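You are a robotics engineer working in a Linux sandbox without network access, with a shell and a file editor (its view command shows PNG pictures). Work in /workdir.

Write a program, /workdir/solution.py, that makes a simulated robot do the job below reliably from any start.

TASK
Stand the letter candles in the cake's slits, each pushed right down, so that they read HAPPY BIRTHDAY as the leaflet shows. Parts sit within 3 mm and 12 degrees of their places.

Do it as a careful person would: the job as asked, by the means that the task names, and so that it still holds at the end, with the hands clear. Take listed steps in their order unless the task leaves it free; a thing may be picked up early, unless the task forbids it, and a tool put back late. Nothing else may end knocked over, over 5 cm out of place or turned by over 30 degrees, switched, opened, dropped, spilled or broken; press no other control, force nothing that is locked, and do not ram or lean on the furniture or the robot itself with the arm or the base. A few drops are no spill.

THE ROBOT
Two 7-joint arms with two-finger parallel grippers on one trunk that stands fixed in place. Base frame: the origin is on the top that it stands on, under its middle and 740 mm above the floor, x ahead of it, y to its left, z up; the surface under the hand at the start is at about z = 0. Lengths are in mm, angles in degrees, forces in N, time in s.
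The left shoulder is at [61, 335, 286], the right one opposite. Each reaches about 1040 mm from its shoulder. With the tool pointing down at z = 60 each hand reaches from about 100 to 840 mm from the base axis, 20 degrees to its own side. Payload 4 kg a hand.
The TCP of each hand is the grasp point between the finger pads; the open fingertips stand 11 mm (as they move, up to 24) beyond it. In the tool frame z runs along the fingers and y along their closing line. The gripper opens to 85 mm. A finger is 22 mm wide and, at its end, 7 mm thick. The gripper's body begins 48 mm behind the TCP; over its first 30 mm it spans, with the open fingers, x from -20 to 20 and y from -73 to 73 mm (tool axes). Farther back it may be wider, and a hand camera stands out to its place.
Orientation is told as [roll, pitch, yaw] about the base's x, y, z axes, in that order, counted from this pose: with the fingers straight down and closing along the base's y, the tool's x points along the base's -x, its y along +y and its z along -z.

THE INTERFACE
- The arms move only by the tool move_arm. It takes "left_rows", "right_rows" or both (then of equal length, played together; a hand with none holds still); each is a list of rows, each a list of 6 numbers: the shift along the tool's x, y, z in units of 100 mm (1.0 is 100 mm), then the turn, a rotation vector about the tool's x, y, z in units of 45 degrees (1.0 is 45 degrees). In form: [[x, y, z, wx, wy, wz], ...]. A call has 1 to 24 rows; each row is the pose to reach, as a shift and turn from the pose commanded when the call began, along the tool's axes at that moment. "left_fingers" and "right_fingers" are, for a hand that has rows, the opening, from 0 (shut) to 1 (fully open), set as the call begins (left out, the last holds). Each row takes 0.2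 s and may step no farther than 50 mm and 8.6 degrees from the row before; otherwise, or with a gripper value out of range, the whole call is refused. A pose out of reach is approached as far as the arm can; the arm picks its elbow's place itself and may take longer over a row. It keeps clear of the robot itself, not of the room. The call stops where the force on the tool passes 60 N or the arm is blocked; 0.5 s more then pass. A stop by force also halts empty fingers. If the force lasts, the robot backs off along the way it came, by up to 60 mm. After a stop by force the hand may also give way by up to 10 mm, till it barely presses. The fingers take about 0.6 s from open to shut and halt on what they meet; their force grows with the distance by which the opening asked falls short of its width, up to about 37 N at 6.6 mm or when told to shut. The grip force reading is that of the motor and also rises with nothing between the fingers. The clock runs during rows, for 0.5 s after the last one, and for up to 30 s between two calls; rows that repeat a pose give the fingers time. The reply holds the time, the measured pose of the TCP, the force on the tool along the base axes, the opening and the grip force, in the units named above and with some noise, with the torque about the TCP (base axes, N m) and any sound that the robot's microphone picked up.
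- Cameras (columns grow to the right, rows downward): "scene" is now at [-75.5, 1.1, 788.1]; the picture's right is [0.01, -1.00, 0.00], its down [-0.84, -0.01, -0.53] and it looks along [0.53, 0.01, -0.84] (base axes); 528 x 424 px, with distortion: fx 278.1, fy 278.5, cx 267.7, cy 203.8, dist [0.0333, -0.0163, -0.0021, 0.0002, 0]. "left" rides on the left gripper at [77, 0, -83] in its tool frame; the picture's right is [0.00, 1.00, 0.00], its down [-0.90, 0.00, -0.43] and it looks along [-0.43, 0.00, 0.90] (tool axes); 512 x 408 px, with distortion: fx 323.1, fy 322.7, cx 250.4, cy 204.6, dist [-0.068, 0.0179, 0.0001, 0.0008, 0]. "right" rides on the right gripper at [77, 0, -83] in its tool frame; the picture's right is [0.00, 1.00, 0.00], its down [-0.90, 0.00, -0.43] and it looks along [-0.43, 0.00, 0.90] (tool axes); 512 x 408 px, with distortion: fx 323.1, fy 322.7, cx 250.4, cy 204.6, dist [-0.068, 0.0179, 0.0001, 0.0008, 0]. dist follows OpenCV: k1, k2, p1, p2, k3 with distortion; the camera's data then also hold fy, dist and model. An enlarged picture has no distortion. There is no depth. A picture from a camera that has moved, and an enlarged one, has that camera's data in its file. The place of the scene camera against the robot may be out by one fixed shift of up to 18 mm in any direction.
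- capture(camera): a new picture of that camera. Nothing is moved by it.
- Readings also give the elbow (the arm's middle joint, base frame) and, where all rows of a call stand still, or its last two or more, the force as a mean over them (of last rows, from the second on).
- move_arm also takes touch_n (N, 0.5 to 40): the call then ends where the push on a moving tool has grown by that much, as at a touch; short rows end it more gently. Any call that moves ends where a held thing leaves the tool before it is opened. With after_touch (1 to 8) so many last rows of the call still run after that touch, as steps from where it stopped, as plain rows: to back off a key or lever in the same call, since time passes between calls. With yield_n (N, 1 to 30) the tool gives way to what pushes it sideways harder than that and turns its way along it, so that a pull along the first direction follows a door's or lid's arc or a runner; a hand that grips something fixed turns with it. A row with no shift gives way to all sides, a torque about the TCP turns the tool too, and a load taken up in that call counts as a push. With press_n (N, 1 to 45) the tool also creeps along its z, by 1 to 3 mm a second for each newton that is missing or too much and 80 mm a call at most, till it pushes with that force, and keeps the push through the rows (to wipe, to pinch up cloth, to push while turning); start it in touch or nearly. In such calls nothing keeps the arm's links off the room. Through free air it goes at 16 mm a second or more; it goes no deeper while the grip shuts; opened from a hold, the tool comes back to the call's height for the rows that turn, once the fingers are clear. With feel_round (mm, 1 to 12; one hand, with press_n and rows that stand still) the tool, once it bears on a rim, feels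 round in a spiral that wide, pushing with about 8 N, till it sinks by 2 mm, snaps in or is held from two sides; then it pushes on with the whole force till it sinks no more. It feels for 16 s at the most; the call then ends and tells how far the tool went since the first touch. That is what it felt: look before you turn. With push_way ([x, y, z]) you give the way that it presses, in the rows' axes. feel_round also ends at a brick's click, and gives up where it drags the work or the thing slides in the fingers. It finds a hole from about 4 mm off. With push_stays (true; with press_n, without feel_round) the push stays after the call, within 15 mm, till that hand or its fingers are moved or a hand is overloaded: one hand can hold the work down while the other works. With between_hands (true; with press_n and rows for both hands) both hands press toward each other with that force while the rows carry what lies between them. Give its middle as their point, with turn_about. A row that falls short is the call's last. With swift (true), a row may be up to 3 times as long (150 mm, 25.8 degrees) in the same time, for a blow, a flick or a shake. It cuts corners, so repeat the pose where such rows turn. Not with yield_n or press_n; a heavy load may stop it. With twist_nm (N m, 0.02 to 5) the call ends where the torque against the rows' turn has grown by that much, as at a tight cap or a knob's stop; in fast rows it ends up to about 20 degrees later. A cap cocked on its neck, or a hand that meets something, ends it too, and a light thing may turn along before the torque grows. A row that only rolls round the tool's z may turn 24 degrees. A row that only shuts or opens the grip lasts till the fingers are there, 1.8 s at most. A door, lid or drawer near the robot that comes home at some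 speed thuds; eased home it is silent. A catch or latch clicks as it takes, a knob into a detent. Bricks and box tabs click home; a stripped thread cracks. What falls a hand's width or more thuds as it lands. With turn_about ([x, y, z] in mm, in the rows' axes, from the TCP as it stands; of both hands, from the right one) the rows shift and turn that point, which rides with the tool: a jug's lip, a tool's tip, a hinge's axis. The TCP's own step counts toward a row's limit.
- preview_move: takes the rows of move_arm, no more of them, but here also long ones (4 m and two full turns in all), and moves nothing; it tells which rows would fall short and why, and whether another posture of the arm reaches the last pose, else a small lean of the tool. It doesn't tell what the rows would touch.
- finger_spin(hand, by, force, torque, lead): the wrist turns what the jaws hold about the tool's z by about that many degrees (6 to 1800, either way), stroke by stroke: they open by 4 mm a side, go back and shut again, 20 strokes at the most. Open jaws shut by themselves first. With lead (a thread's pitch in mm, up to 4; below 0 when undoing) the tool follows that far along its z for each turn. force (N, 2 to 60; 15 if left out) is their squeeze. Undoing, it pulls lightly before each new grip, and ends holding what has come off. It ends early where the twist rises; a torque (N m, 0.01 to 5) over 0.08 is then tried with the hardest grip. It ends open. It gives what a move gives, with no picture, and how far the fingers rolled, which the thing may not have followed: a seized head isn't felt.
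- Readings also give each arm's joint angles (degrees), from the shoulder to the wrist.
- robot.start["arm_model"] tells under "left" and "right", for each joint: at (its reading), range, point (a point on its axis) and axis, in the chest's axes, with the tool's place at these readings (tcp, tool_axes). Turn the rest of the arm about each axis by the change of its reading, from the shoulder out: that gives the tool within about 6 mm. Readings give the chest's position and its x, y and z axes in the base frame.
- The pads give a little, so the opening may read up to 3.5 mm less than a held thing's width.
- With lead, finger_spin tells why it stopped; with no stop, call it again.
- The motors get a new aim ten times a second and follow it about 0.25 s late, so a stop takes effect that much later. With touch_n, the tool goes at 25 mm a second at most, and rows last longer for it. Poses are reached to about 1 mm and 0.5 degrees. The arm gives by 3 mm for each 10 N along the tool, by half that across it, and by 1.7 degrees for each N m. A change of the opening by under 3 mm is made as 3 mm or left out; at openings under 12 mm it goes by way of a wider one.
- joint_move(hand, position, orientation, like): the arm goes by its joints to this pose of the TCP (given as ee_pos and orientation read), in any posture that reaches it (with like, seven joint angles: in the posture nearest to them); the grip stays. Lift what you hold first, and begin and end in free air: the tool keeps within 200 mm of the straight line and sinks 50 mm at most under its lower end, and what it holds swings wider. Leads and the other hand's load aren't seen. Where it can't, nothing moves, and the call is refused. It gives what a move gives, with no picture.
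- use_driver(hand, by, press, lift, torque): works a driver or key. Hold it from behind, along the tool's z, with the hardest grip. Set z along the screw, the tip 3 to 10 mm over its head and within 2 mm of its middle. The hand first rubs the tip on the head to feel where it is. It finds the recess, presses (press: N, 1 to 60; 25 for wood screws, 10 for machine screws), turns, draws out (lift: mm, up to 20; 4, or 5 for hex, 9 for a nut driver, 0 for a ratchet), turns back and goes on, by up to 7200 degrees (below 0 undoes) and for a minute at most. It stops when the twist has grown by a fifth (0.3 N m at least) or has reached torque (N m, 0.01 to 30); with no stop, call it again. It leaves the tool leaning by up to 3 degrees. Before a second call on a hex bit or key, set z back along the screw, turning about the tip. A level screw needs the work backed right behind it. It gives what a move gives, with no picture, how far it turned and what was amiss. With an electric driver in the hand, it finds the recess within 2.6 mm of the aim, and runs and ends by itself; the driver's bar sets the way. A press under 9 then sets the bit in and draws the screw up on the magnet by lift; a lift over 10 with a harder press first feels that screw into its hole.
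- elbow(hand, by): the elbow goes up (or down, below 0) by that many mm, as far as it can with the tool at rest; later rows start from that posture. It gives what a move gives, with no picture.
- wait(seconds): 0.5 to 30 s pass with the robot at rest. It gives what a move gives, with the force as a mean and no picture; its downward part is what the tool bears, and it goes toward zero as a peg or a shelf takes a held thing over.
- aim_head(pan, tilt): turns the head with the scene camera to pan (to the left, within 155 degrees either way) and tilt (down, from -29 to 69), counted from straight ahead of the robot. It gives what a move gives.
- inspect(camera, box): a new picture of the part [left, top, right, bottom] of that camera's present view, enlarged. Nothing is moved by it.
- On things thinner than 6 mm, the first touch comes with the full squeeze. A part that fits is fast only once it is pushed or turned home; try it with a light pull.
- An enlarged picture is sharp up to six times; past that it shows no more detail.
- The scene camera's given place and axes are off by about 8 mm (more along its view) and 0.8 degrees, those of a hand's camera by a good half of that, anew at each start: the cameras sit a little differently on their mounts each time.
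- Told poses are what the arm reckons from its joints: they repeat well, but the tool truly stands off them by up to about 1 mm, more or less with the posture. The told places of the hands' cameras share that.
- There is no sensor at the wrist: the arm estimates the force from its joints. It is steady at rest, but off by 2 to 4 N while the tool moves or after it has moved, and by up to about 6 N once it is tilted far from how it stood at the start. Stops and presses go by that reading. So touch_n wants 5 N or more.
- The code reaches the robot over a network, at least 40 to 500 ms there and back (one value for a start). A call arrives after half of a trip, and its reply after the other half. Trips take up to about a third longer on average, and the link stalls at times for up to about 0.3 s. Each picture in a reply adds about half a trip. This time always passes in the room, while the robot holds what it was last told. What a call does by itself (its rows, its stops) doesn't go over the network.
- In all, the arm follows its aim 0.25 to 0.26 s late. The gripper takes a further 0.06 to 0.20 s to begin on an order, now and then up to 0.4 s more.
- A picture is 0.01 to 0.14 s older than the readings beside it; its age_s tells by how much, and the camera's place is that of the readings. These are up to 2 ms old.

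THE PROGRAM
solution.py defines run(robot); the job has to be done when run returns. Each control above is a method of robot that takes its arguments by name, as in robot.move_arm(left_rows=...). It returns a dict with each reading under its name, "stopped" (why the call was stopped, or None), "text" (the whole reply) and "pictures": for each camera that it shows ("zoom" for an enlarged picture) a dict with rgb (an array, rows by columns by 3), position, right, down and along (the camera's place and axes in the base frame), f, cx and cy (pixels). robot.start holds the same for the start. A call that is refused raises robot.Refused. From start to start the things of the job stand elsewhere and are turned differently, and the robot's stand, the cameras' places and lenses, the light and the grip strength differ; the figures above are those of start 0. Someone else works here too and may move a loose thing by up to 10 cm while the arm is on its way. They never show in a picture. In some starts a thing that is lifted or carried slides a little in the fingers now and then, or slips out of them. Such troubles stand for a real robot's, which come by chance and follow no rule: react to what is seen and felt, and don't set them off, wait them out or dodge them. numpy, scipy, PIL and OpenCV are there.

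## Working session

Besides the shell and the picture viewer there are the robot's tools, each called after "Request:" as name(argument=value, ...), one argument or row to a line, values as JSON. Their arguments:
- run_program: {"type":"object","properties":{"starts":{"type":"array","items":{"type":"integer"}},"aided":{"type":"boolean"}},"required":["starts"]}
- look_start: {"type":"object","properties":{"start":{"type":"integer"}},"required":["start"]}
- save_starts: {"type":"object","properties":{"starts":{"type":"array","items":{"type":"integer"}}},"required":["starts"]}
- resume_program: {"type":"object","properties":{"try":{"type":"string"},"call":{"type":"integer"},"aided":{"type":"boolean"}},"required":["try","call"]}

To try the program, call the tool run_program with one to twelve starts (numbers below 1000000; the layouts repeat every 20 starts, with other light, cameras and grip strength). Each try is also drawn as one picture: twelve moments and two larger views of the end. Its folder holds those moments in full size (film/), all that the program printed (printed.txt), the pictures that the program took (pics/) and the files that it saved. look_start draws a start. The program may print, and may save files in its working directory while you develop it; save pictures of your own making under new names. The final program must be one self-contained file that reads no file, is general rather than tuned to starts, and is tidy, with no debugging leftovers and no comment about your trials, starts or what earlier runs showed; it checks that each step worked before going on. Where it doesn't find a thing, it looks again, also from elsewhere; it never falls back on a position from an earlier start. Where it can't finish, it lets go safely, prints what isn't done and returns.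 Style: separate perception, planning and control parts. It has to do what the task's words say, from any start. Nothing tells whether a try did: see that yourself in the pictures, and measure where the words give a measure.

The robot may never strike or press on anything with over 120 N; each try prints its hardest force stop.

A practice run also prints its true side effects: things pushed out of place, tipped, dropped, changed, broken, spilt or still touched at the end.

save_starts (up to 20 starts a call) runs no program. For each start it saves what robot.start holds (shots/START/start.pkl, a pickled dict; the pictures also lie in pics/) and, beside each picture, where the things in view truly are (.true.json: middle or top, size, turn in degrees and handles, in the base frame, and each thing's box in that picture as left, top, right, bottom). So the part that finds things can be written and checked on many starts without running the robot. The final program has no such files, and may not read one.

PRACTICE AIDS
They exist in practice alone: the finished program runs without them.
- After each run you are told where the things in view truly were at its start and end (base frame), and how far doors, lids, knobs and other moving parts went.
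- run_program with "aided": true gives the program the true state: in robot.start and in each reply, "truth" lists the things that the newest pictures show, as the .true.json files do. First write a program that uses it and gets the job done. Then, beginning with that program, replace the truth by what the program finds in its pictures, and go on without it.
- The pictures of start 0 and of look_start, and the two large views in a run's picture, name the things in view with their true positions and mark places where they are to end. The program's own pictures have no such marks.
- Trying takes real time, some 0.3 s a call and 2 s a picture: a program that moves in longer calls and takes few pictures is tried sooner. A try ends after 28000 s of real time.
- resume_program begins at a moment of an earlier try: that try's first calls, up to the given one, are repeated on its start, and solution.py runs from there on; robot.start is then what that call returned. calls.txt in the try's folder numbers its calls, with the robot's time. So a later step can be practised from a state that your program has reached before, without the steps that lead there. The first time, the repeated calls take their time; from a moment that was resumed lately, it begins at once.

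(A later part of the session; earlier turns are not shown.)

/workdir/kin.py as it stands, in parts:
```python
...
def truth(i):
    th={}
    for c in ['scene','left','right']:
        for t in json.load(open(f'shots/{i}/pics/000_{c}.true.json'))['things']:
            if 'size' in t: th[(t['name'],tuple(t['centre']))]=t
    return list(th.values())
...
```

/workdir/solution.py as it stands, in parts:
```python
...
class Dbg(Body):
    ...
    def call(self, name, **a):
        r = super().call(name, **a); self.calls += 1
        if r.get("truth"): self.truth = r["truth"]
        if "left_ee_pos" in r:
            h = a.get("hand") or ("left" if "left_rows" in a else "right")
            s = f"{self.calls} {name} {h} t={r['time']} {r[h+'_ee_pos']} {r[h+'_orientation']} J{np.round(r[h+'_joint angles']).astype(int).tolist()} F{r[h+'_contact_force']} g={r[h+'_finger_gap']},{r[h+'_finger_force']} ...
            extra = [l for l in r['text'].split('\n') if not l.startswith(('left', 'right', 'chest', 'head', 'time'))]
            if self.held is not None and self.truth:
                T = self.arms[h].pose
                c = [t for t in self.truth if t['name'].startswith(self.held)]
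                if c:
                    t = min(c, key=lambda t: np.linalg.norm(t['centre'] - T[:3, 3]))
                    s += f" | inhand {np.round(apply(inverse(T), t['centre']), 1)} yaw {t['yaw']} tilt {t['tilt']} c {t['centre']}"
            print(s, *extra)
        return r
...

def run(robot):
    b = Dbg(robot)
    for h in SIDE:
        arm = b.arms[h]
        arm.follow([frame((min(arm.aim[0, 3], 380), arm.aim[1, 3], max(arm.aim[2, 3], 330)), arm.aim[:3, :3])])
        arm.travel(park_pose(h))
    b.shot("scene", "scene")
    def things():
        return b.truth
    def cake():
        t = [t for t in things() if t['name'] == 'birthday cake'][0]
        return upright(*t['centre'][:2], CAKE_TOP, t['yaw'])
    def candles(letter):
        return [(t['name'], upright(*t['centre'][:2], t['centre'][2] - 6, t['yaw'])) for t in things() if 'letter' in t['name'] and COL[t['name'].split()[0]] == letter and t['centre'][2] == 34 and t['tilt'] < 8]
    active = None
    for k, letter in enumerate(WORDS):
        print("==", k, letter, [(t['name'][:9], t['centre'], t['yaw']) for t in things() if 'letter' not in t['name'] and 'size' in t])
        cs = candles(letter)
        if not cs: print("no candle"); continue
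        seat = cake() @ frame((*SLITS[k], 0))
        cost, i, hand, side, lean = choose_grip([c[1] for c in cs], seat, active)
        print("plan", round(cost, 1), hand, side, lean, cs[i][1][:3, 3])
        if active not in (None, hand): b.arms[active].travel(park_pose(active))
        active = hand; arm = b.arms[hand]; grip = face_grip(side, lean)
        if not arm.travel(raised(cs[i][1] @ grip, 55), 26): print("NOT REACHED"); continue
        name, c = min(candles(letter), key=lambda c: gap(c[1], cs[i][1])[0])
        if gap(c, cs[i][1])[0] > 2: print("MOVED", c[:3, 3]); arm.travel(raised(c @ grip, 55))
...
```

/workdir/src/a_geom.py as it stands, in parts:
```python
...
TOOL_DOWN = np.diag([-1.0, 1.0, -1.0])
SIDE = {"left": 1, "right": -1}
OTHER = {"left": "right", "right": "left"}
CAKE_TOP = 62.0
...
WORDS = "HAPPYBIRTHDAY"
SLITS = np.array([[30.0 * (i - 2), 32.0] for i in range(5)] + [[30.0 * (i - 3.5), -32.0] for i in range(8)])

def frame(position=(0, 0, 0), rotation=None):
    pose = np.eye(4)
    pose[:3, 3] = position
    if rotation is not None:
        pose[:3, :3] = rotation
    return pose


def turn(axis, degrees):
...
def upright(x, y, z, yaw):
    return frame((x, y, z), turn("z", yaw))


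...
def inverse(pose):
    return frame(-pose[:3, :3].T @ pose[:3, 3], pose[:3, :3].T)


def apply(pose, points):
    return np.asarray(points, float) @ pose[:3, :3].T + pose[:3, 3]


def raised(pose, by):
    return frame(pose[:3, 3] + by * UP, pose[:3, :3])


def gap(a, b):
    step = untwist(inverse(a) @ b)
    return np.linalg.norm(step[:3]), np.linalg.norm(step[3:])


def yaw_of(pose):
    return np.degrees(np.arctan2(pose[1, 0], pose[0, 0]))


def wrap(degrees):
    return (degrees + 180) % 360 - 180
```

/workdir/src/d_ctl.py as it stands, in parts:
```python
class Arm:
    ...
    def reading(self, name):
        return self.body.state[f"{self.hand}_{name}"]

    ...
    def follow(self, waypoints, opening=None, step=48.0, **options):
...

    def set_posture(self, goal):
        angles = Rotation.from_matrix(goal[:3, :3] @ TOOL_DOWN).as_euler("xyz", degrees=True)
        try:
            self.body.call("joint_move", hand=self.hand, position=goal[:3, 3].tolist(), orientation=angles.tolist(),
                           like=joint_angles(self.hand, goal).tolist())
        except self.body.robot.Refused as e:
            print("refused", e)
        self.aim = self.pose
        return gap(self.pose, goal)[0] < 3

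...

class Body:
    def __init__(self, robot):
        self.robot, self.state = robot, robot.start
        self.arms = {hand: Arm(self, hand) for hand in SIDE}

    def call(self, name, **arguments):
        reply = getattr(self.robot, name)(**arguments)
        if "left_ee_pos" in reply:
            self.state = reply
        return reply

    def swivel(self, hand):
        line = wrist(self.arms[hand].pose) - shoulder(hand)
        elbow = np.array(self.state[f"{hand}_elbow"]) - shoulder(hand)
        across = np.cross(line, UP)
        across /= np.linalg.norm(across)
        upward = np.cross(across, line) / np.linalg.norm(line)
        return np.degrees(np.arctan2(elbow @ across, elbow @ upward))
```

```bash
cd /workdir; cut -c1-250 runs/006_start0/printed.txt | sed -n 1,32p; grep -n -E "travel|refus|NOT|LOST|MOVED|plan" runs/006_start0/printed.txt | cut -c1-150 | grep -E "False|refus|NOT|LOST|MOVED| [0-9][0-9]$"; echo; grep -A12 "== 6" runs/006_start15/printed.txt | cut -c1-300
```

```text
1 move_arm left t=1.0 [379.0, 138.4, 330.4] [0.0, -0.2, 0.1] J[6, 10, -30, 92, 5, 79, 143] F[-0.8, 0.8, -0.2] g=85.2,0.0 
2 move_arm left t=6.4 [190.4, 610.5, 299.4] [0.2, 0.2, 179.9] J[-44, 1, 22, 107, -1, 72, 66] F[0.0, 1.1, -0.1] g=85.2,0.1 
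   travel left True [21.  0. 22.  0.  1.  0.  1.] 0
3 move_arm right t=7.2 [379.3, -201.5, 340.2] [-0.1, -0.1, 0.1] J[-37, 17, -76, 94, 16, 82, 140] F[0.2, 0.0, -1.0] g=85.2,0.0 
4 move_arm right t=12.7 [190.4, -610.6, 300.1] [-0.2, 0.2, 179.8] J[-104, 3, -41, 105, 2, 72, 63] F[1.2, 0.1, 0.8] g=85.2,0.1 
   travel right True [39.  2. 41.  1.  2.  0.  2.] 4
== 0 H [('birthday ', [407.0, -11.0, 34.0], -85.0), ('blue wash', [368.0, 492.0, 33.0], -90.0)]
plan 4.3 left 1 0 [387. 341.  28.]
6 move_arm left t=17.5 [387.4, 341.5, 184.0] [0.3, 0.1, 88.1] J[-13, 13, -13, 118, 4, 50, 90] F[0.9, 0.3, -0.5] g=26.4,0.0 
   travel left True [11.  1. 13.  1.  4.  0.  4.] 5
7 move_arm left t=18.5 [386.7, 341.6, 115.0] [0.2, 0.1, 88.1] J[-12, 21, -12, 124, 7, 36, 87] F[1.3, 0.4, 0.4] g=26.4,0.1 
8 move_arm left t=20.2 [387.8, 341.1, 59.7] [0.0, 0.1, 88.1] J[-9, 29, -9, 127, 10, 24, 84] F[0.5, -0.7, -1.1] g=26.4,0.1 
9 move_arm left t=21.3 [387.8, 341.3, 59.6] [0.0, 0.1, 88.1] J[-9, 29, -9, 127, 10, 24, 84] F[0.0, -0.9, -1.4] g=8.1,37.1  | inhand [ 0.3  0.8 25.6] yaw -92.0 tilt 1 c [387.0, 341.0, 34.0]
10 move_arm left t=22.5 [387.6, 341.0, 84.4] [0.0, 0.1, 88.1] J[-11, 25, -11, 126, 9, 30, 85] F[0.0, 0.0, -0.4] g=8.1,37.2  | inhand [-0.   0.6 25.4] yaw -92.0 tilt 0 c [387.0, 341.0, 59.0]
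11 move_arm left t=25.3 [432.3, 50.4, 183.9] [0.0, -0.2, 94.8] J[25, 30, -18, 93, 11, 60, 39] F[1.8, -0.2, -0.4] g=8.1,37.1  | inhand [ 0.5  0.3 25.9] yaw -85.0 tilt 1 c [432.0, 50.0, 158.0]
   travel left True [12.  2. 18.  1. 11.  1.  9.] 11
12 move_arm left t=26.1 [433.3, 51.5, 138.6] [0.0, -0.2, 94.8] J[25, 33, -18, 96, 12, 52, 38] F[0.0, 0.6, -0.2] g=8.1,36.6  | inhand [-0.4  0.3 25.6] yaw -85.0 tilt 1 c [433.0, 52.0, 113.0]
13 move_arm left t=26.9 [433.1, 51.6, 116.4] [0.0, -0.2, 94.8] J[26, 35, -17, 98, 13, 49, 37] F[0.3, -0.1, 0.3] g=8.1,36.5  | inhand [-0.3  0.1 25.4] yaw -85.0 tilt 1 c [433.0, 52.0, 91.0]
14 move_arm left t=27.9 [433.4, 51.7, 109.2] [0.0, -0.2, 94.8] J[26, 36, -17, 98, 13, 48, 37] F[0.7, 0.4, -0.1] g=8.1,36.5  | inhand [-0.2  0.4 25.2] yaw -85.0 tilt 1 c [433.0, 52.0, 84.0]
15 move_arm left t=28.9 [433.3, 51.6, 103.1] [0.2, -0.2, 94.8] J[26, 36, -17, 98, 13, 47, 37] F[-2.2, -0.9, 1.1] g=8.1,36.7  | inhand [-0.3  0.2 25.1] yaw -85.0 tilt 1 c [433.0, 52.0, 78.0]
16 move_arm left t=30.0 [433.4, 51.7, 97.4] [0.2, 0.1, 95.1] J[25, 37, -17, 99, 13, 46, 37] F[-2.2, 0.2, 2.3] g=8.1,36.9  | inhand [-0.4  0.3 25.4] yaw -85.0 tilt 0 c [433.0, 52.0, 72.0]
17 move_arm left t=30.9 [433.4, 51.7, 95.3] [0.2, 0.2, 95.0] J[25, 37, -17, 99, 14, 46, 37] F[-3.3, -0.1, 3.6] g=8.1,36.8  | inhand [-0.4  0.3 25.3] yaw -85.0 tilt 0 c [433.0, 52.0, 70.0]
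18 move_arm left t=31.7 [433.5, 51.9, 95.3] [0.2, 0.3, 95.0] J[25, 37, -17, 99, 14, 46, 37] F[-3.1, -0.1, 3.7] g=8.1,36.5  | inhand [-0.3  0.4 25.3] yaw -85.0 tilt 0 c [433.0, 52.0, 70.0]
19 move_arm left t=32.5 [433.6, 51.4, 94.1] [-0.3, -0.1, 95.0] J[26, 37, -16, 100, 14, 45, 36] F[-1.5, 0.1, 3.6] g=8.1,36.9  | inhand [-0.5 -0.3 25.1] yaw -85.0 tilt 1 c [434.0, 52.0, 69.0]
20 move_arm left t=33.7 [433.7, 52.7, 91.7] [-0.3, -0.1, 95.0] J[26, 37, -16, 100, 14, 45, 36] F[1.4, -0.4, -0.3] g=20.0,0.0  | inhand [ 0.8 -0.1 21.7] yaw -85.0 tilt 0 c [434.0, 52.0, 70.0]
21 move_arm left t=35.3 [433.6, 51.8, 131.2] [-0.3, -0.1, 95.0] J[26, 33, -16, 97, 12, 51, 38] F[0.4, -0.7, -0.9] g=20.0,0.0  | inhand [-0.1 -0.1 61.2] yaw -85.0 tilt 0 c [434.0, 52.0, 70.0]
   seat [433.6  51.6  62. ] -85
== 1 A [('birthday ', [407.0, -11.0, 34.0], -85.0), ('candle le', [637.0, 207.0, 133.0], -90.0), ('beech can', [345.0, 276.0, 14.0], -92.0)]
plan 3.3 left 1 15 [305. 256.  28.]
22 move_arm left t=38.3 [304.8, 251.8, 184.5] [-0.1, -15.0, 88.2] J[19, 9, -16, 125, 18, 56, 45] F[0.2, -0.5, 1.1] g=26.0,0.1 
   travel left True [14.  1. 16.  0.  3.  1.  4.] 4
23 move_arm left t=39.3 [304.3, 253.1, 115.0] [0.0, -15.2, 88.2] J[22, 19, -14, 131, 26, 42, 35] F[0.1, 0.0, 0.5] g=26.0,0.1 
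16:   travel left True [12.  2. 18.  1. 11.  1.  9.] 11
37:   travel left True [ 9.  1. 17.  0. 10.  2.  8.] 13
58:   travel left True [12.  2. 20.  1. 13.  1. 10.] 13
75:   travel right True [126.  56.  88.   1.  45.  23.  55.] 54
99:   travel right True [22.  6. 39.  1. 22.  7. 18.] 27
133:   travel right True [16.  1. 27.  1. 16.  2. 14.] 14
143:   travel right True [118.  50.  63.   1.  42.  25.  60.] 73
162:   travel left True [ 6.  1. 15.  0. 12.  0.  7.] 14
195:   travel left True [102.  25.  79.   2.  23.   6.  29.] 34
230:   travel right True [107.  34.  74.   2.  31.  11.  41.] 48
233:   travel left False [22.  1. 26.  1.  8.  0.  9.] 9

== 6 I [('birthday ', [260.0, -21.0, 34.0], -91.0), ('beech can', [248.0, 290.0, 14.0], -84.0)]
plan 8.6 left 1 -10 [ 258. -347.   28.]
91 move_arm right t=153.1 [192.4, -609.5, 301.6] [0.1, 0.0, -179.9] J[-74, 2, -9, 106, 0, 72, 65] F[-0.3, 0.2, 0.3] g=20.4,0.1 
   travel right True [9. 0. 9. 0. 0. 0. 0.] 1
92 move_arm left t=159.2 [260.7, -344.9, 187.1] [-0.2, 10.2, 94.0] J[-95, -59, -131, 43, -45, 81, 32] F[-0.2, -1.2, 1.1] g=26.0,0.1 
   travel left False [168. 113. 131.   1.  43.   9.  19.] 44
refused it found no way there; nothing moved
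NOT REACHED
== 7 R [('birthday ', [260.0, -21.0, 34.0], -91.0), ('walnut ca', [217.0, -328.0, 14.0], -86.0)]
plan 4.0 left 1 15 [290. 272.  28.]
93 move_arm left t=162.9 [288.3, 268.9, 185.3] [0.2, -15.0, 96.0] J[-92, -19, -104, 126, -5, 54, 75] F[1.4, -1.0, 1.3] g=26.0,0.0 
   travel left True [123.  26. 104.   1.  20.   1.  31.] 25
94 move_arm left t=163.9 [290.0, 268.3, 116.7] [0.2, -15.4, 96.0] J[-106, -29, -116, 132, -17, 41, 85] F[1.0, -0.6, -0.2] g=26.0,0.0 
```

View /workdir/runs/006_start15/film.png

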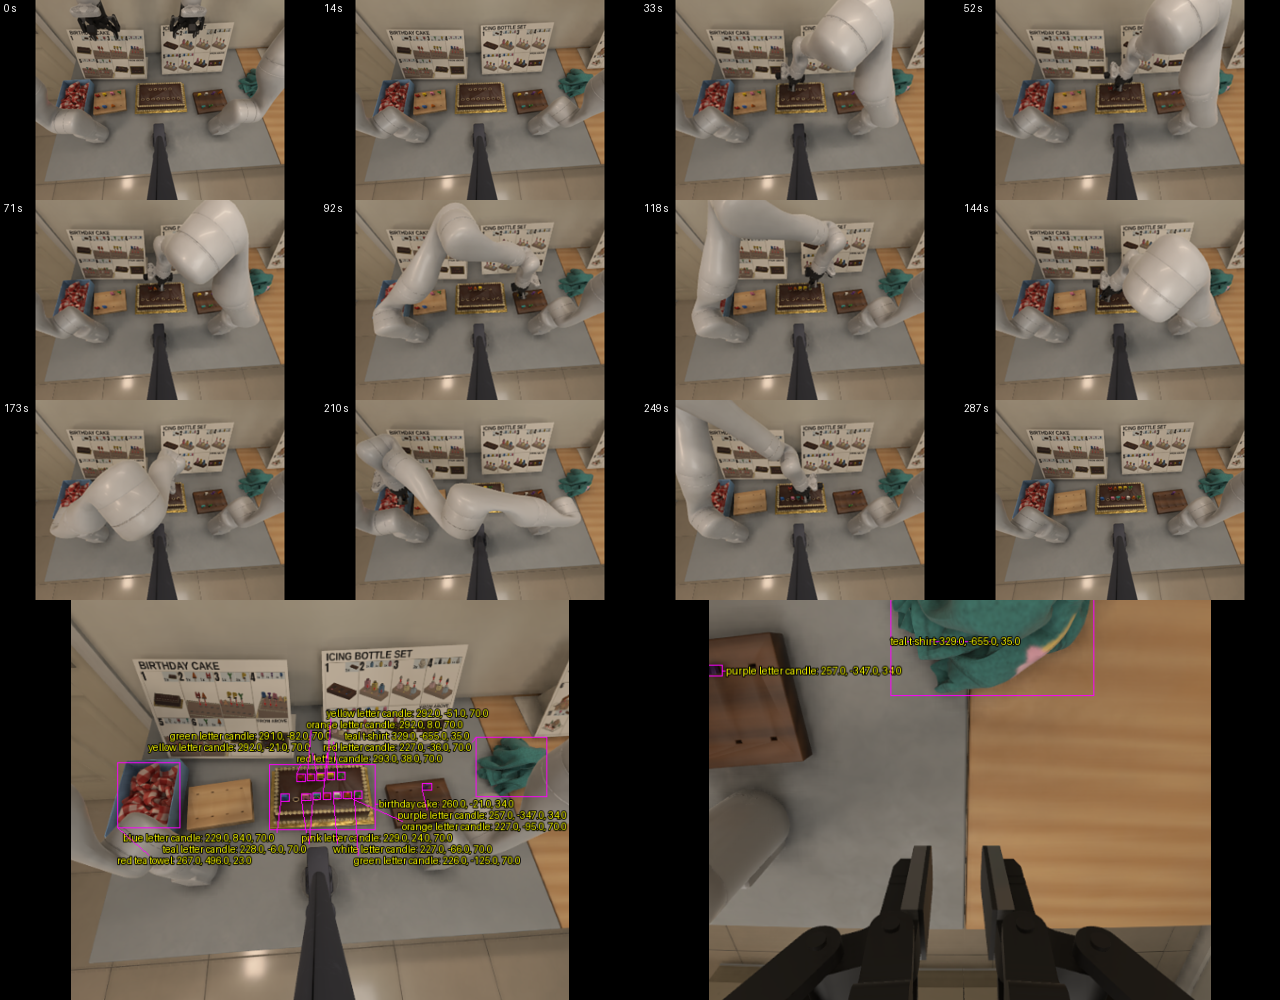

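```bash
cd /workdir/src; cat > c_plan.py <<'EOF'


UPPER_ARM, FOREARM, WRIST_TO_TCP = 420.8, 314.4, 309.5
TRAVEL_Z = 180.0


def shoulder(hand):
    return np.array([60.0, 330.0 * SIDE[hand], 286.0])


def joint_signs(hand):
    s = SIDE[hand]
    return np.array([-s, 1, s, 1, s, 1, s])


def wrist(tool):
    return tool[:3, 3] - WRIST_TO_TCP * tool[:3, 2]


def zyz_angles(rotation, nearest_zero):
    a = np.degrees(np.arctan2(rotation[1, 2], rotation[0, 2]))
    b = np.degrees(np.arccos(np.clip(rotation[2, 2], -1, 1)))
    c = np.degrees(np.arctan2(rotation[2, 1], -rotation[2, 0]))
    return min([a, b, c], [wrap(a + 180), -b, wrap(c + 180)], key=lambda angles: abs(angles[nearest_zero]))


def joint_angles(hand, tool, swivel=0):
    line = wrist(tool) - shoulder(hand)
    reach = np.clip(np.linalg.norm(line), 150, UPPER_ARM + FOREARM - 0.01)
    bend = np.degrees(np.arccos((reach ** 2 - UPPER_ARM ** 2 - FOREARM ** 2) / (2 * UPPER_ARM * FOREARM)))
    lift = np.degrees(np.arccos((reach ** 2 + UPPER_ARM ** 2 - FOREARM ** 2) / (2 * UPPER_ARM * reach)))
    upper = (turn("z", np.degrees(np.arctan2(line[1], line[0])))
             @ turn("y", np.degrees(np.arctan2(np.hypot(*line[:2]), line[2])))
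             @ turn("z", -swivel * SIDE[hand]) @ turn("y", -lift))
    rest = (upper @ turn("y", bend)).T @ tool[:3, :3] @ turn("z", 180)
    return np.array([*zyz_angles(upper, 2), bend, *zyz_angles(rest, 0)]) * joint_signs(hand)


def tool_pose(hand, joints):
    pose = frame(shoulder(hand))
    lengths = (0, 0, UPPER_ARM, 0, FOREARM, 0, WRIST_TO_TCP)
    for axis, angle, length in zip("zyzyzyz", joints * joint_signs(hand), lengths):
        pose = pose @ frame(rotation=turn(axis, angle)) @ frame((0, 0, length))
    return pose @ frame(rotation=turn("z", 180))


def strain(hand, poses, swivel):
    total, joints = 0.0, [joint_angles(hand, pose, swivel) for pose in poses]
    for pose, q in zip(poses, joints):
        clearance = min(np.linalg.norm(p - shoulder(OTHER[hand])) for p in (wrist(pose), apply(pose, (0, 0, -200))))
        spare = np.array([(145 - q[3]) / 12, (q[3] - 15) / 30, (117 - abs(q[5])) / 20, (175 - abs(q[6])) / 30,
                          (clearance - 130) / 100])
        total += 10 * np.sum(np.clip(1 - spare, 0, None) ** 2) + 100 * np.sum(spare < 0.2)
    return total + 100 * (np.ptp([q[4] + q[6] for q in joints]) > 150) + (swivel / 20) ** 2


def best_swivel(hand, pose):
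    poses = [pose, raised(pose, max(0.0, TRAVEL_Z - pose[2, 3]))]
    plain = strain(hand, poses, 0)
    if plain < 1:
        return plain, 0
    return min((strain(hand, poses, swivel), swivel) for swivel in (0, 20, -20, 40))


def face_grip(side, lean):
    rotation = np.diag([side, -side, -1.0]) @ turn("y", -lean)
    pad_end = np.array([0, 0, 8.0 + 8 * abs(np.sin(np.radians(lean)))])
    centre = pad_end - 11 * rotation[:, 2]
    centre[0] = 0
    return frame(centre - 13 * rotation[:, 2], rotation)


def choose_grip(pairs, active):
    options = []
    for (k, (candle, seat)), hand, side, lean in itertools.product(enumerate(pairs), SIDE, (1, -1), range(-35, 16, 5)):
        grip = face_grip(side, lean)
        cost = sum(best_swivel(hand, pose @ grip)[0] for pose in (candle, seat))
        cost += (lean / 15) ** 2 + 0.5 * (side < 0) + 3 * (hand != active)
        cost += np.linalg.norm(wrist(candle @ grip) - shoulder(hand)) / 150
        options.append((cost, k, hand, side, lean))
    return min(options)


def route(hand, start, goal, front, depth=0):
    ends = [tool_pose(hand, q) for q in (start, goal)]
    poses = [tool_pose(hand, start + t * (goal - start)) for t in np.linspace(0.1, 0.9, 9)]
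    points = np.array([pose[:3, 3] for pose in poses])
    low = min(TRAVEL_Z, *(pose[2, 3] for pose in ends))
    far = max(front, *(pose[0, 3] for pose in ends))
    chord = np.linspace(ends[0][:3, 3], ends[1][:3, 3], 11)[1:-1]
    sound = points[:, 2].min() > low - 12 and points[:, 0].max() < far + 12
    if depth == 2 or (sound and np.linalg.norm(points - chord, axis=1).max() < 170):
        return [goal]
    middle = (start + goal) / 2
    via = tool_pose(hand, middle)
    via[0, 3] = min(via[0, 3], far - 20)
    via[2, 3] = max(via[2, 3], low + 10)
    while joint_angles(hand, via)[3] > 138:
        via = raised(via, 10)
    q = joint_angles(hand, via)
    q[6] = np.clip(middle[6] + wrap(q[6] - middle[6]), -170, 170)
    return route(hand, start, q, front, depth + 1) + route(hand, q, goal, front, depth + 1)


def park_pose(hand):
    return frame((225, 625 * SIDE[hand], 230), turn("z", 180 * SIDE[hand]) @ TOOL_DOWN)
EOF
python3 - <<'EOF'
s=open('d_ctl.py').read()
a=s.index("    def set_posture"); b=s.index("class Body")
s=s[:a]+'''    def swing(self, pose, joints):
        angles = Rotation.from_matrix(pose[:3, :3] @ TOOL_DOWN).as_euler("xyz", degrees=True)
        try:
            reply = self.body.call("joint_move", hand=self.hand, position=pose[:3, 3].tolist(),
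                                   orientation=angles.tolist(), like=joints.tolist())
        except self.body.robot.Refused as e:
            print("refused", e, pose[:3, 3], joints)
            return False
        arrived = not reply["stopped"] and gap(self.pose, pose)[0] < 3
        self.aim = pose if arrived else self.pose
        return arrived

    def travel(self, goal):
        if self.aim[2, 3] < TRAVEL_Z - 3:
            self.follow([raised(self.aim, TRAVEL_Z - self.aim[2, 3])])
        above = raised(goal, max(0.0, TRAVEL_Z - goal[2, 3]))
        last = joint_angles(self.hand, above, best_swivel(self.hand, goal)[1])
        stops = route(self.hand, np.array(self.reading("joint angles")), last, 370)
        return all(self.swing(tool_pose(self.hand, q), q) for q in stops)


'''+s[b:s.index("\n    def swivel")]
open('d_ctl.py','w').write(s)
s=open('e_aid.py').read()
open('dbg.py','w').write(s[:s.index("def run(robot)")])
EOF
cat > e_aid.py <<'EOF'
STEPS = [(0, 1), (2, 3, 4), (5, 6, 7), (8, 9, 10), (11, 12)]
def run(robot):
    b = Dbg(robot)
    def cake():
        t = [t for t in b.truth if t['name'] == 'birthday cake'][0]
        return upright(*t['centre'][:2], CAKE_TOP + 2, t['yaw'])
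    def candles(letter):
        return [(t['name'], upright(*t['centre'][:2], t['centre'][2] - 6, t['yaw'])) for t in b.all if 'letter' in t['name'] and COL[t['name'].split()[0]] == letter and t['centre'][2] == 34 and t['tilt'] < 8]
    def shot(*a):
        p = b.shot(*a)
        for t in p['truth'] or []:
            if 'letter' in t['name']:
                b.all = [u for u in b.all if not (u['name'] == t['name'] and np.linalg.norm(np.subtract(u['centre'], t['centre'])) < 15)] + [t]
            if t['name'] == 'birthday cake': b.cake = cake()
    b.all = []
    for h in SIDE:
        arm = b.arms[h]
        arm.follow([frame((min(arm.aim[0, 3], 370), arm.aim[1, 3], max(arm.aim[2, 3], 310)), arm.aim[:3, :3])], 26)
        arm.travel(park_pose(h))
    shot("scene", "scene")
    p = b.shot("scene", "scene")
    def box(c, w, h):
        X = np.array([[c[0] + i * w, c[1] + j * h, 40] for i in (-1, 1) for j in (-1, 1)]) - p['position']
        u = p['f'] * (X @ p['right']) / (X @ p['along']) + p['cx']; v = p['f'] * (X @ p['down']) / (X @ p['along']) + p['cy']
        return [int(u.min()), int(v.min()), int(u.max()), int(v.max())]
    for y in (340, -40, -420): shot("scene", "zoom", box((330, y), 200, 210))
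    for h in SIDE:
        for yaw, z, off in ((90, 230, (0, 0)), (180, 180, (0, 0)), (270, 200, (0, 0))):
            T = frame((*b.cake[:2, 3], z), turn("z", (yaw - 50) * SIDE[h]) @ TOOL_DOWN) @ frame((-20, 0, 0))
            b.arms[h].travel(T); shot(h, "cal")
        b.arms[h].travel(park_pose(h))
    active = None; n = 0
    for step in STEPS:
      todo = list(step)
      while todo:
        pairs = [(k, name, c) for k in todo for name, c in candles(WORDS[k])]
        if not pairs: print("no candle"); break
        cost, i, hand, side, lean = choose_grip([(c, b.cake @ frame((*SLITS[k], 0))) for k, _, c in pairs], active)
        k, name, c = pairs[i]; todo.remove(k); letter = WORDS[k]
        print("== plan", k, letter, round(cost, 1), hand, side, lean, c[:3, 3], b.cake[:3, 3], yaw_of(b.cake))
        if active not in (None, hand): b.arms[active].travel(park_pose(active))
        active = hand; arm = b.arms[hand]; grip = face_grip(side, lean)
        if not arm.travel(c @ grip): print("NOT REACHED"); continue
        shot(hand, "A" + letter)
        arm.follow([raised(c @ grip, 38)], 26)
        shot(hand, "B" + letter)
        now = [upright(*t['centre'][:2], 28, t['yaw']) for t in b.truth if t['name'] == name and t['centre'][2] == 34]
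        if not now: print("GONE"); continue
        c2 = min(now, key=lambda u: gap(u, c)[0])
        if gap(c, c2)[0] > 2: print("MOVED", c2[:3, 3]); arm.follow([raised(c2 @ grip, 38)])
        b.all = [u for u in b.all if not (u['name'] == name and np.linalg.norm(u['centre'][:2] - c2[:2, 3]) < 15)]
        c = c2
        arm.follow([c @ grip], touch_n=8)
        b.held = name
        arm.follow([arm.aim], 0)
        held = inverse(c) @ arm.pose; held[1, 3] = 0
        held = frame(held[:3, 3], grip[:3, :3])
        arm.follow([raised(arm.aim, 12), raised(arm.aim, 24), raised(arm.aim, TRAVEL_Z - arm.aim[2, 3])])
        shot(hand, "C" + letter, [176, 200, 326, 320])
        seat = b.cake @ frame((*SLITS[k], 0))
        arm.travel(seat @ held)
        if arm.reading("finger_gap") < 4: print("LOST"); shot(hand, "lost"); shot("scene", "lost"); b.held = None; arm.follow([raised(arm.aim, 10)], 26); continue
        shot(hand, "D" + letter)
        seat = b.cake @ frame((*SLITS[k], 0))
        arm.follow([raised(seat @ held, 35)])
        shot(hand, "E" + letter)
        seat = b.cake @ frame((*SLITS[k], 0))
        arm.follow([raised(seat @ held, 23), raised(seat @ held, -1)], step=5, touch_n=7)
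        if n == 0 and PUSH:
            for dz in range(2, 10, 1): arm.follow([raised(seat @ held, -dz)] * 3)
            arm.follow([raised(seat @ held, -1)])
        n += 1
        arm.follow([arm.aim], 22)
        arm.follow([raised(arm.aim, 38)])
        shot(hand, "F" + letter)
        b.held = None
        print("   seat", np.round(seat[:3, 3], 1), round(yaw_of(seat)))
    b.arms[active].travel(park_pose(active))
    shot("scene", "end", box(b.cake[:2, 3], 170, 170))
    if PUSH:
      for h, row, xs in (("right", 1, (-45, 30)), ("left", -1, (-75, 0, 75))):
        arm = b.arms[h]
        for x in xs:
            R = turn("z", 90 if h == "right" else -90) @ turn("y", -40) @ TOOL_DOWN
            target = apply(b.cake, (x, 32 * row, 15))
            cam = frame((72, 0, -76), np.array([[0, -0.9026, -0.4304], [1, 0, 0], [0, -0.4304, 0.9026]]))
            T = frame((0, 0, 0), R); look = (T @ cam)
            d = np.array([0, np.sin(np.radians(52)) * (1 if h == "right" else -1), -np.cos(np.radians(52))])
            T[:3, 3] = target - 190 * d - look[:3, 3]
            print("view", T[:3, 3])
            if arm.travel(T): arm.follow([T], 85)
            shot(h, "face")
            q = b.shot(h, "face"); X = target - q['position']
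            u = q['f'] * (X @ q['right']) / (X @ q['along']) + q['cx']; v = q['f'] * (X @ q['down']) / (X @ q['along']) + q['cy']
            shot(h, "facez", [int(u - 95), int(v - 60), int(u + 95), int(v + 60)])
        arm.travel(park_pose(h))
PUSH = True
EOF
cat a_geom.py c_plan.py d_ctl.py dbg.py e_aid.py > ../solution.py; cd ..; cat > plantest.py <<'EOF'
from solution import *
import kin,time
COL = dict(red='H', orange='A', yellow='P', green='Y', blue='B', purple='I', pink='R', teal='T', white='D')
for s in (1,3,5,8,14,15,17,19):
    th=kin.truth(s); t=[t for t in th if t['name']=='birthday cake'][0]; cake=upright(*t['centre'][:2],62,t['yaw'])
    cs=[(COL[t['name'].split()[0]],upright(*t['centre'][:2],28,t['yaw'])) for t in th if 'letter' in t['name']]
    act=None;out=[];t0=time.time(); q={h:joint_angles(h,park_pose(h)) for h in SIDE}; nv=0;T=0
    def go(h,P):
        global nv,T
        last=joint_angles(h,raised(P,max(0,TRAVEL_Z-P[2,3])),best_swivel(h,P)[1]); r=route(h,q[h],last,370); nv+=len(r)-1
        for x in r: T+=1.2+np.abs(x-q[h]).max()/20; q[h]=x
    for step in STEPS:
      todo=list(step)
      while todo:
        pairs=[(k,i) for k in todo for i in range(len(cs)) if cs[i][0]==WORDS[k]]
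        if not pairs: break
        cost,j,h,side,lean=choose_grip([(cs[i][1],cake@frame((*SLITS[k],0))) for k,i in pairs],act)
        k,i=pairs[j]; todo.remove(k); p=cs.pop(i)[1]; g=face_grip(side,lean); seat=cake@frame((*SLITS[k],0))
        if act not in (None,h): go(act,park_pose(act))
        act=h; go(h,p@g); go(h,seat@g)
        out.append('%s:%s%s%+d%+d(%d;%d,%d)'%(WORDS[k],act[0],'*' if p[1,3]*SIDE[act]<0 else '',side,lean,cost,best_swivel(h,p@g)[1],best_swivel(h,seat@g)[1]))
    print(s,' '.join(out),round(time.time()-t0),nv,round(T))
q=joint_angles('left',park_pose('left'),20); print(q, tool_pose('left',q).round(2))
EOF
python3 plantest.py
```

```text
1 A:r+1+0(5;0,0) H:l+1+0(5;0,0) Y:l+1+0(2;0,0) P:l+1+0(2;0,0) P:l*+1-5(4;0,0) R:l+1+0(2;0,0) I:l*+1-10(5;0,0) B:l-1+15(5;0,0) H:l+1-10(3;0,0) T:l*+1-5(3;0,0) D:l*+1-5(4;0,0) Y:l*+1-5(4;0,0) A:l+1-15(7;0,0) 1 10 172
3 A:r+1+15(7;0,0) H:r*+1+15(8;-20,0) P:r+1-25(6;-20,0) P:r*+1+15(6;-20,0) Y:l*+1-35(13;0,-20) R:l-1-25(7;-20,0) B:r*-1-30(17;0,-20) D:l*+1-5(7;0,0) T:l*+1-25(6;0,0) H:l+1-35(10;20,0) A:r*+1+15(14;-20,0) 1 23 268
5 H:l-1+15(8;0,0) A:l*+1-10(6;0,-20) P:l*+1-5(4;0,-20) Y:r*-1+0(7;0,0) P:r*+1+15(6;-20,0) R:r*-1-5(4;0,0) I:l*+1-5(8;0,-20) B:r*-1-30(16;0,0) D:r+1-25(7;-20,0) T:r+1-35(8;-20,0) H:l+1-35(13;20,-20) Y:l*+1-30(9;0,-20) A:r*-1-25(12;0,0) 2 25 307
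8 A:r+1+15(6;0,0) H:r*-1-5(4;0,0) Y:r*+1+10(3;0,0) P:r*-1-5(4;0,0) P:l*+1-5(8;0,0) R:l+1+10(2;0,0) I:r+1+15(8;0,0) B:r*-1-20(5;0,0) D:l*+1-15(8;0,0) T:l*+1-25(14;0,0) H:r*-1-10(15;0,0) A:r*-1+0(7;0,0) Y:r-1-35(21;20,20) 2 11 187
14 H:l+1+0(5;0,0) A:l+1+5(2;0,0) P:l+1+0(2;0,0) Y:l+1+0(2;0,0) P:r+1+0(5;0,0) I:r+1+5(2;0,0) R:r*+1+5(4;0,0) B:r*+1+10(4;0,0) D:r+1+0(2;0,0) H:r*+1+15(5;0,0) T:l*+1-10(7;0,0) A:r+1+0(5;0,0) Y:l*+1-15(8;0,0) 1 14 230
15 H:r*-1-15(8;0,0) A:r*-1-20(5;0,0) Y:r*+1+10(4;0,0) P:r*+1+15(5;0,0) P:l*+1-10(7;0,0) R:l+1+15(3;0,0) I:l*+1-10(6;0,0) B:r*-1-25(11;0,0) D:l*+1-10(8;0,0) T:l*+1-20(9;0,0) H:r*-1-10(17;0,0) A:l*+1-15(10;0,0) Y:l*+1-35(12;0,0) 2 17 193
17 A:r+1+0(5;0,0) H:l+1+0(5;0,0) Y:l+1+0(2;0,0) P:l+1+0(2;0,0) P:l*+1-5(4;0,0) R:l+1+5(2;0,0) B:l-1+15(3;0,0) I:r+1+0(5;0,0) D:r+1+0(2;0,0) T:r+1-15(3;0,0) H:l+1-5(5;0,0) Y:l*+1-5(4;0,0) A:l-1+15(5;0,0) 1 18 231
19 A:r+1+10(6;0,0) H:r*-1-5(4;0,0) Y:r*-1+0(3;0,0) P:r*-1-5(4;0,0) P:l*+1-10(8;0,0) R:l+1+5(2;0,0) B:r*-1-15(7;0,0) I:r+1+15(4;0,0) D:l*+1-20(9;0,0) T:l*+1-35(12;0,0) H:r*-1+0(13;0,0) A:r*-1+10(7;0,0) Y:l*+1-35(20;0,0) 2 13 184
[-112.38271346   17.57409787  -64.98612252  111.60054654   18.05482739
   61.98797588   39.75771197] [[  1.  -0.   0. 225.]
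 [ -0.  -1.  -0. 625.]
 [  0.   0.  -1. 230.]
 [  0.   0.   0.   1.]]
```

Request:
run_program(
  starts=[1],
  aided=true,
)

```text
start 1: the program ran to its end; ended at 451 s after 313 calls; force stops 0; side effects: none; picture: runs/007_start1/film.png
truly, at the start (base frame, mm): birthday cake middle [314.0, 20.0, 34.0], turned -179.0 degrees; red letter candle middle [385.0, 373.0, 34.0], turned -101.0 degrees; yellow letter candle middle [376.0, 329.0, 34.0], turned -101.0 degrees; pink letter candle middle [368.0, 286.0, 34.0], turned -101.0 degrees; green letter candle middle [360.0, 243.0, 34.0], turned -101.0 degrees; red letter candle middle [306.0, 387.0, 34.0], turned -101.0 degrees; blue letter candle middle [298.0, 344.0, 34.0], turned -101.0 degrees; orange letter candle middle [290.0, 301.0, 34.0], turned -101.0 degrees; yellow letter candle middle [363.0, -219.0, 34.0], turned -90.0 degrees; white letter candle middle [363.0, -264.0, 34.0], turned -90.0 degrees; purple letter candle middle [363.0, -308.0, 34.0], turned -90.0 degrees; orange letter candle middle [363.0, -352.0, 34.0], turned -90.0 degrees; teal letter candle middle [283.0, -219.0, 34.0], turned -90.0 degrees; green letter candle middle [283.0, -263.0, 34.0], turned -90.0 degrees; icing leaflet middle [637.0, -203.0, 133.0], turned -90.0 degrees; candle leaflet middle [631.0, 257.0, 133.0], turned -89.0 degrees
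truly, at the end (base frame, mm): birthday cake middle [314.0, 20.0, 33.0], turned -179.0 degrees; red letter candle middle [374.0, -11.0, 68.0], turned -179.0 degrees; yellow letter candle middle [315.0, -12.0, 68.0], turned -179.0 degrees; pink letter candle middle [358.0, 53.0, 68.0], turned -179.0 degrees; green letter candle middle [255.0, -13.0, 68.0], turned -179.0 degrees; red letter candle middle [299.0, 52.0, 68.0], turned -179.0 degrees; blue letter candle middle [419.0, 54.0, 68.0], turned -179.0 degrees; orange letter candle middle [238.0, 50.0, 68.0], turned -179.0 degrees; yellow letter candle middle [285.0, -13.0, 68.0], turned -179.0 degrees; white letter candle middle [268.0, 51.0, 68.0], turned -179.0 degrees; purple letter candle middle [389.0, 53.0, 68.0], turned -179.0 degrees; orange letter candle middle [345.0, -12.0, 68.0], turned -179.0 degrees; teal letter candle middle [328.0, 52.0, 68.0], turned -179.0 degrees; green letter candle middle [208.0, 50.0, 68.0], turned -179.0 degrees; red tea towel middle [367.0, 546.0, 23.0], its own corners [[250.0, 616.0, 35.0], [275.0, 464.0, 53.0], [469.0, 474.0, 39.0], [486.0, 611.0, 16.0]], 21% lying open; blue washing tub middle [368.0, 542.0, 33.0], turned -90.0 degrees
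.8 [225.0, -625.2, 229.9] [0.0, 0.0, 180.0] J[-62, 9, 0, 112, 0, 59, 61] F[1.6, 1.5, -0.5] g=22.4,0.0 
view [359.55162329 -56.9247529  184.03701053]
283 joint_move right t=418.1 [349.8, -342.0, 194.8] [-23.8, -7.0, 141.3] J[-30, 8, -1, 129, -32, 51, 11] F[1.5, -1.5, 0.3] g=22.4,0.0 
284 joint_move right t=420.3 [349.7, -199.6, 191.6] [-22.0, -26.0, 121.1] J[-11, 10, -2, 134, -49, 46, -18] F[3.1, -0.1, 0.4] g=22.4,0.1 
285 joint_move right t=422.7 [359.4, -56.4, 184.1] [-0.2, -40.1, 90.1] J[13, 19, -1, 128, -65, 43, -50] F[1.2, -2.1, 0.9] g=22.4,0.0 
286 move_arm right t=424.1 [359.4, -56.6, 183.8] [-0.1, -40.1, 90.1] J[13, 19, -1, 128, -65, 43, -50] F[1.0, -2.2, 1.0] g=84.8,0.0 
view [284.56304615 -58.23368338 184.03701053]
290 joint_move right t=425.6 [284.4, -58.8, 183.9] [-0.2, -40.2, 90.1] J[17, 12, 0, 140, -73, 40, -44] F[1.6, -0.6, 0.9] g=84.8,0.0 
291 move_arm right t=426.3 [284.8, -58.7, 184.0] [-0.1, -40.1, 90.1] J[17, 12, 0, 140, -73, 40, -44] F[1.7, -0.8, 1.0] g=84.8,0.0 
295 joint_move right t=430.1 [349.8, -309.8, 196.0] [-26.0, -7.4, 142.5] J[-23, 6, 3, 131, -37, 50, 12] F[2.9, 0.8, 1.1] g=84.8,0.0 
296 joint_move right t=433.3 [224.8, -625.3, 230.2] [-0.2, 0.1, -179.9] J[-60, 9, 1, 112, 0, 59, 62] F[0.2, -0.3, -1.5] g=84.8,0.0 
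view [388.43010013  99.01904167 184.03701053]
297 joint_move left t=436.7 [368.4, 372.3, 193.7] [22.1, -7.6, -140.5] J[-31, 11, 0, 123, -29, 53, 9] F[2.4, 0.7, -0.4] g=22.4,0.0 
298 joint_move left t=438.8 [368.3, 235.6, 190.0] [20.5, -25.6, -120.0] J[-16, 12, -2, 129, -44, 50, -18] F[2.4, 2.1, -2.7] g=22.4,0.1 
299 joint_move left t=441.1 [388.3, 98.6, 184.0] [-0.1, -40.2, -90.0] J[5, 21, -1, 124, -59, 48, -50] F[0.9, 0.7, -2.1] g=22.4,0.0 
300 move_arm left t=442.5 [388.5, 98.7, 184.2] [-0.1, -40.2, -90.0] J[4, 21, -1, 124, -59, 48, -50] F[0.9, 0.6, -2.1] g=85.1,0.0 
view [313.44152299  97.71011119 184.03701053]
304 joint_move left t=444.0 [313.7, 97.7, 184.4] [0.1, -40.2, -90.0] J[7, 14, 0, 137, -65, 45, -43] F[0.5, 1.2, -1.3] g=85.1,0.0 
305 move_arm left t=444.7 [313.9, 97.6, 184.1] [-0.1, -40.2, -90.0] J[7, 14, 0, 137, -64, 45, -43] F[0.5, 1.2, -1.4] g=85.1,0.0 
view [238.45294586  96.40118071 184.03701053]
refused it found no way there; nothing moved [238.45294586  96.40118071 184.03701053] [ 10.99019707   6.17947582   0.         148.09053452 -70.60307298
  41.98755223 -39.57239981]
312 joint_move left t=451.2 [224.6, 624.8, 230.6] [-0.2, 0.1, -179.9] J[-61, 9, 0, 112, 0, 59, 61] F[1.2, -1.5, -1.7] g=85.1,0.1
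```

```bash
cd /workdir; d=$(ls -d runs/*_start1 | tail -1); grep -n -E "refus|NOT|LOST|MOVED|GONE|plan" $d/printed.txt | cut -c1-200; grep -m1 -A24 "== plan" $d/printed.txt | cut -c1-230; ls $d | tail -20
```

```text
24:== plan 1 A 5.1 right 1 0 [ 363. -352.   28.] [314.  20.  64.] -179.0
46:== plan 0 H 5.3 left 1 0 [385. 373.  28.] [314.  20.  64.] -179.0
63:== plan 4 Y 2.2 left 1 0 [360. 243.  28.] [314.  20.  64.] -179.0
77:== plan 2 P 2.2 left 1 0 [376. 329.  28.] [314.  20.  64.] -179.0
91:== plan 3 P 4.2 left 1 -5 [ 363. -219.   28.] [314.  20.  64.] -179.0
104:== plan 7 R 2.1 left 1 0 [368. 286.  28.] [314.  20.  64.] -179.0
118:== plan 6 I 5.0 left 1 -10 [ 363. -308.   28.] [314.  20.  64.] -179.0
133:== plan 5 B 5.2 left -1 15 [297. 344.  28.] [314.  20.  64.] -179.0
146:== plan 9 H 3.2 left 1 -10 [305. 388.  28.] [314.  20.  64.] -179.0
160:== plan 8 T 3.9 left 1 -5 [ 283. -219.   28.] [314.  20.  64.] -179.0
173:== plan 10 D 4.4 left 1 -5 [ 363. -263.   28.] [314.  20.  64.] -179.0
186:== plan 12 Y 4.2 left 1 -5 [ 283. -263.   28.] [314.  20.  64.] -179.0
199:== plan 11 A 7.9 right -1 -5 [289. 301.  28.] [314.  20.  64.] -179.0
238:refused it found no way there; nothing moved [238.45294586  96.40118071 184.03701053] [ 10.99019707   6.17947582   0.         148.09053452 -70.60307298
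== plan 1 A 5.1 right 1 0 [ 363. -352.   28.] [314.  20.  64.] -179.0
35 joint_move right t=82.3 [363.3, -351.6, 180.2] [0.2, 0.1, 90.2] J[-6, 10, -2, 122, 1, 48, -86] F[1.1, -0.7, -0.3] g=26.4,0.1 
37 move_arm right t=83.3 [363.2, -352.3, 97.7] [0.3, 0.1, 90.2] J[-4, 21, 1, 129, 0, 30, -85] F[1.0, 1.1, -0.1] g=26.4,0.1 
39 move_arm right t=85.5 [363.0, -352.2, 60.3] [0.2, 0.1, 90.2] J[-4, 27, 1, 132, -1, 22, -84] F[0.6, 0.6, 0.4] g=26.4,0.2 
40 move_arm right t=86.6 [363.0, -352.2, 60.0] [0.2, 0.1, 89.7] J[-3, 27, 1, 132, -1, 22, -85] F[0.7, 0.3, 0.5] g=7.9,26.8  | inhand [-0.2 -0.1 26. ] yaw -90.0 tilt 0 c [363.0, -352.0, 34.0]
41 move_arm right t=88.1 [363.0, -352.1, 180.4] [0.1, 0.1, 89.7] J[-2, 10, 3, 122, 0, 48, -85] F[3.6, 0.2, -1.2] g=7.9,27.1  | inhand [-0.1 -0.  26.4] yaw -90.0 tilt 0 c [363.0, -352.0, 154.0]
43 joint_move right t=94.2 [349.8, -193.3, 190.1] [0.3, -0.2, -134.7] J[25, 11, -1, 119, 0, 51, 20] F[4.2, -0.1, -0.1] g=7.9,27.3  | inhand [-0.3  0.5 26.1] yaw 45.0 tilt 1 c [350.0, -194.0, 164.0]
44 joint_move right t=100.6 [344.9, -11.9, 180.3] [0.1, 0.1, 1.0] J[46, 24, -2, 101, 1, 55, 132] F[0.8, 0.2, -0.5] g=7.9,26.7  | inhand [-0.1 -0.1 26.3] yaw -179.0 tilt 0 c [345.0, -12.0, 154.0]
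46 move_arm right t=101.6 [344.1, -11.8, 130.7] [0.1, 0.1, 1.0] J[46, 28, -3, 105, 2, 46, 132] F[-0.4, 1.1, -0.7] g=7.9,27.4  | inhand [-0.9 -0.3 25.7] yaw -179.0 tilt 0 c [345.0, -12.0, 105.0]
48 move_arm right t=103.8 [344.2, -11.2, 95.8] [0.0, 0.2, 1.0] J[46, 32, -3, 107, 2, 41, 131] F[1.9, -1.3, 1.4] g=7.9,26.7  | inhand [-0.9 -0.8 25.8] yaw -179.0 tilt 0 c [345.0, -12.0, 70.0]
49 move_arm right t=105.0 [344.3, -11.5, 94.6] [0.0, 0.1, 1.0] J[47, 32, -1, 107, 1, 41, 132] F[0.9, -1.9, 5.4] g=7.9,26.9  | inhand [-0.8  0.5 25.6] yaw -179.0 tilt 0 c [345.0, -11.0, 69.0]
50 move_arm right t=106.1 [344.1, -11.3, 93.5] [0.0, -0.3, 1.0] J[48, 32, -1, 108, 1, 40, 132] F[1.4, -1.1, 2.7] g=7.9,27.2  | inhand [-0.8 -0.7 25.5] yaw -179.0 tilt 1 c [345.0, -12.0, 68.0]
51 move_arm right t=107.2 [344.3, -11.4, 92.0] [0.0, -0.3, 1.0] J[48, 32, -1, 108, 1, 40, 132] F[1.6, -1.3, 3.0] g=7.9,27.3  | inhand [-0.6  0.4 26. ] yaw -179.0 tilt 1 c [345.0, -11.0, 66.0]
52 move_arm right t=108.4 [344.2, -11.4, 91.6] [0.0, 0.1, 1.0] J[47, 32, -1, 108, 1, 40, 132] F[1.2, -2.2, 4.8] g=7.9,26.7  | inhand [-0.8 -0.6 25.6] yaw -179.0 tilt 0 c [345.0, -12.0, 66.0]
53 move_arm right t=109.5 [344.4, -11.4, 90.5] [0.1, 0.0, 1.0] J[47, 32, -1, 108, 1, 40, 132] F[0.9, -2.1, 4.1] g=7.9,27.2  | inhand [-0.6  0.3 25.5] yaw -179.0 tilt 0 c [345.0, -11.0, 65.0]
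54 move_arm right t=110.7 [344.5, -11.3, 90.0] [0.1, 0.1, 1.0] J[47, 32, -1, 108, 1, 40, 132] F[1.0, -2.5, 5.0] g=7.9,26.9  | inhand [-0.6  0.2 26. ] yaw -179.0 tilt 0 c [345.0, -11.0, 64.0]
55 move_arm right t=111.8 [344.4, -11.3, 89.2] [0.0, 0.0, 1.0] J[47, 33, -1, 108, 1, 40, 132] F[0.7, -2.8, 7.2] g=7.9,26.5  | inhand [-0.6  0.3 26.2] yaw -179.0 tilt 0 c [345.0, -11.0, 63.0]
56 move_arm right t=113.0 [344.4, -11.2, 88.2] [0.0, 0.0, 1.0] J[47, 33, -1, 108, 1, 40, 132] F[0.6, -2.8, 7.7] g=7.9,26.8  | inhand [-0.6  0.2 26.2] yaw -179.0 tilt 0 c [345.0, -11.0, 62.0]
57 move_arm right t=113.8 [344.4, -11.9, 93.4] [0.1, 0.1, 1.0] J[47, 32, -2, 108, 1, 40, 132] F[-0.4, 0.2, -0.6] g=7.9,27.0  | inhand [-0.6 -0.2 26.4] yaw -179.0 tilt 0 c [345.0, -12.0, 67.0]
58 move_arm right t=114.8 [344.4, -12.0, 93.5] [0.1, 0.1, 1.0] J[47, 32, -2, 108, 1, 40, 132] F[0.8, -1.0, -1.7] g=22.4,0.1  | inhand [-0.6 -0.1 25.5] yaw -179.0 tilt 0 c [345.0, -12.0, 68.0]
59 move_arm right t=115.6 [344.4, -11.2, 131.4] [0.0, -0.1, 1.0] J[47, 28, -2, 105, 2, 47, 132] F[1.2, 1.4, -0.8] g=22.4,0.1  | inhand [-0.5 -0.8 63.4] yaw -179.0 tilt 0 c [345.0, -12.0, 68.0]
   seat [344.6 -11.5  64. ] -179
== plan 0 H 5.3 left 1 0 [385. 373.  28.] [314.  20.  64.] -179.0
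61 move_arm right t=116.7 [344.3, -12.1, 179.2] [-0.1, -0.1, 1.0] J[46, 24, -3, 101, 2, 55, 131] F[0.8, 0.5, -1.0] g=22.4,0.2 
62 joint_move right t=118.6 [349.7, -208.4, 198.0] [-0.2, -0.4, -44.1] J[23, 9, 0, 119, 0, 52, 113] F[2.6, 0.5, 0.2] g=22.4,0.1 
shot087_DA.pkl
shot088_EA.pkl
shot089_FA.pkl
shot090_end.pkl
shot091_face.pkl
shot092_face.pkl
shot093_facez.pkl
shot094_face.pkl
shot095_face.pkl
shot096_facez.pkl
shot097_face.pkl
shot098_face.pkl
shot099_facez.pkl
shot100_face.pkl
shot101_face.pkl
shot102_facez.pkl
shot103_face.pkl
shot104_face.pkl
shot105_facez.pkl
solution.py
```

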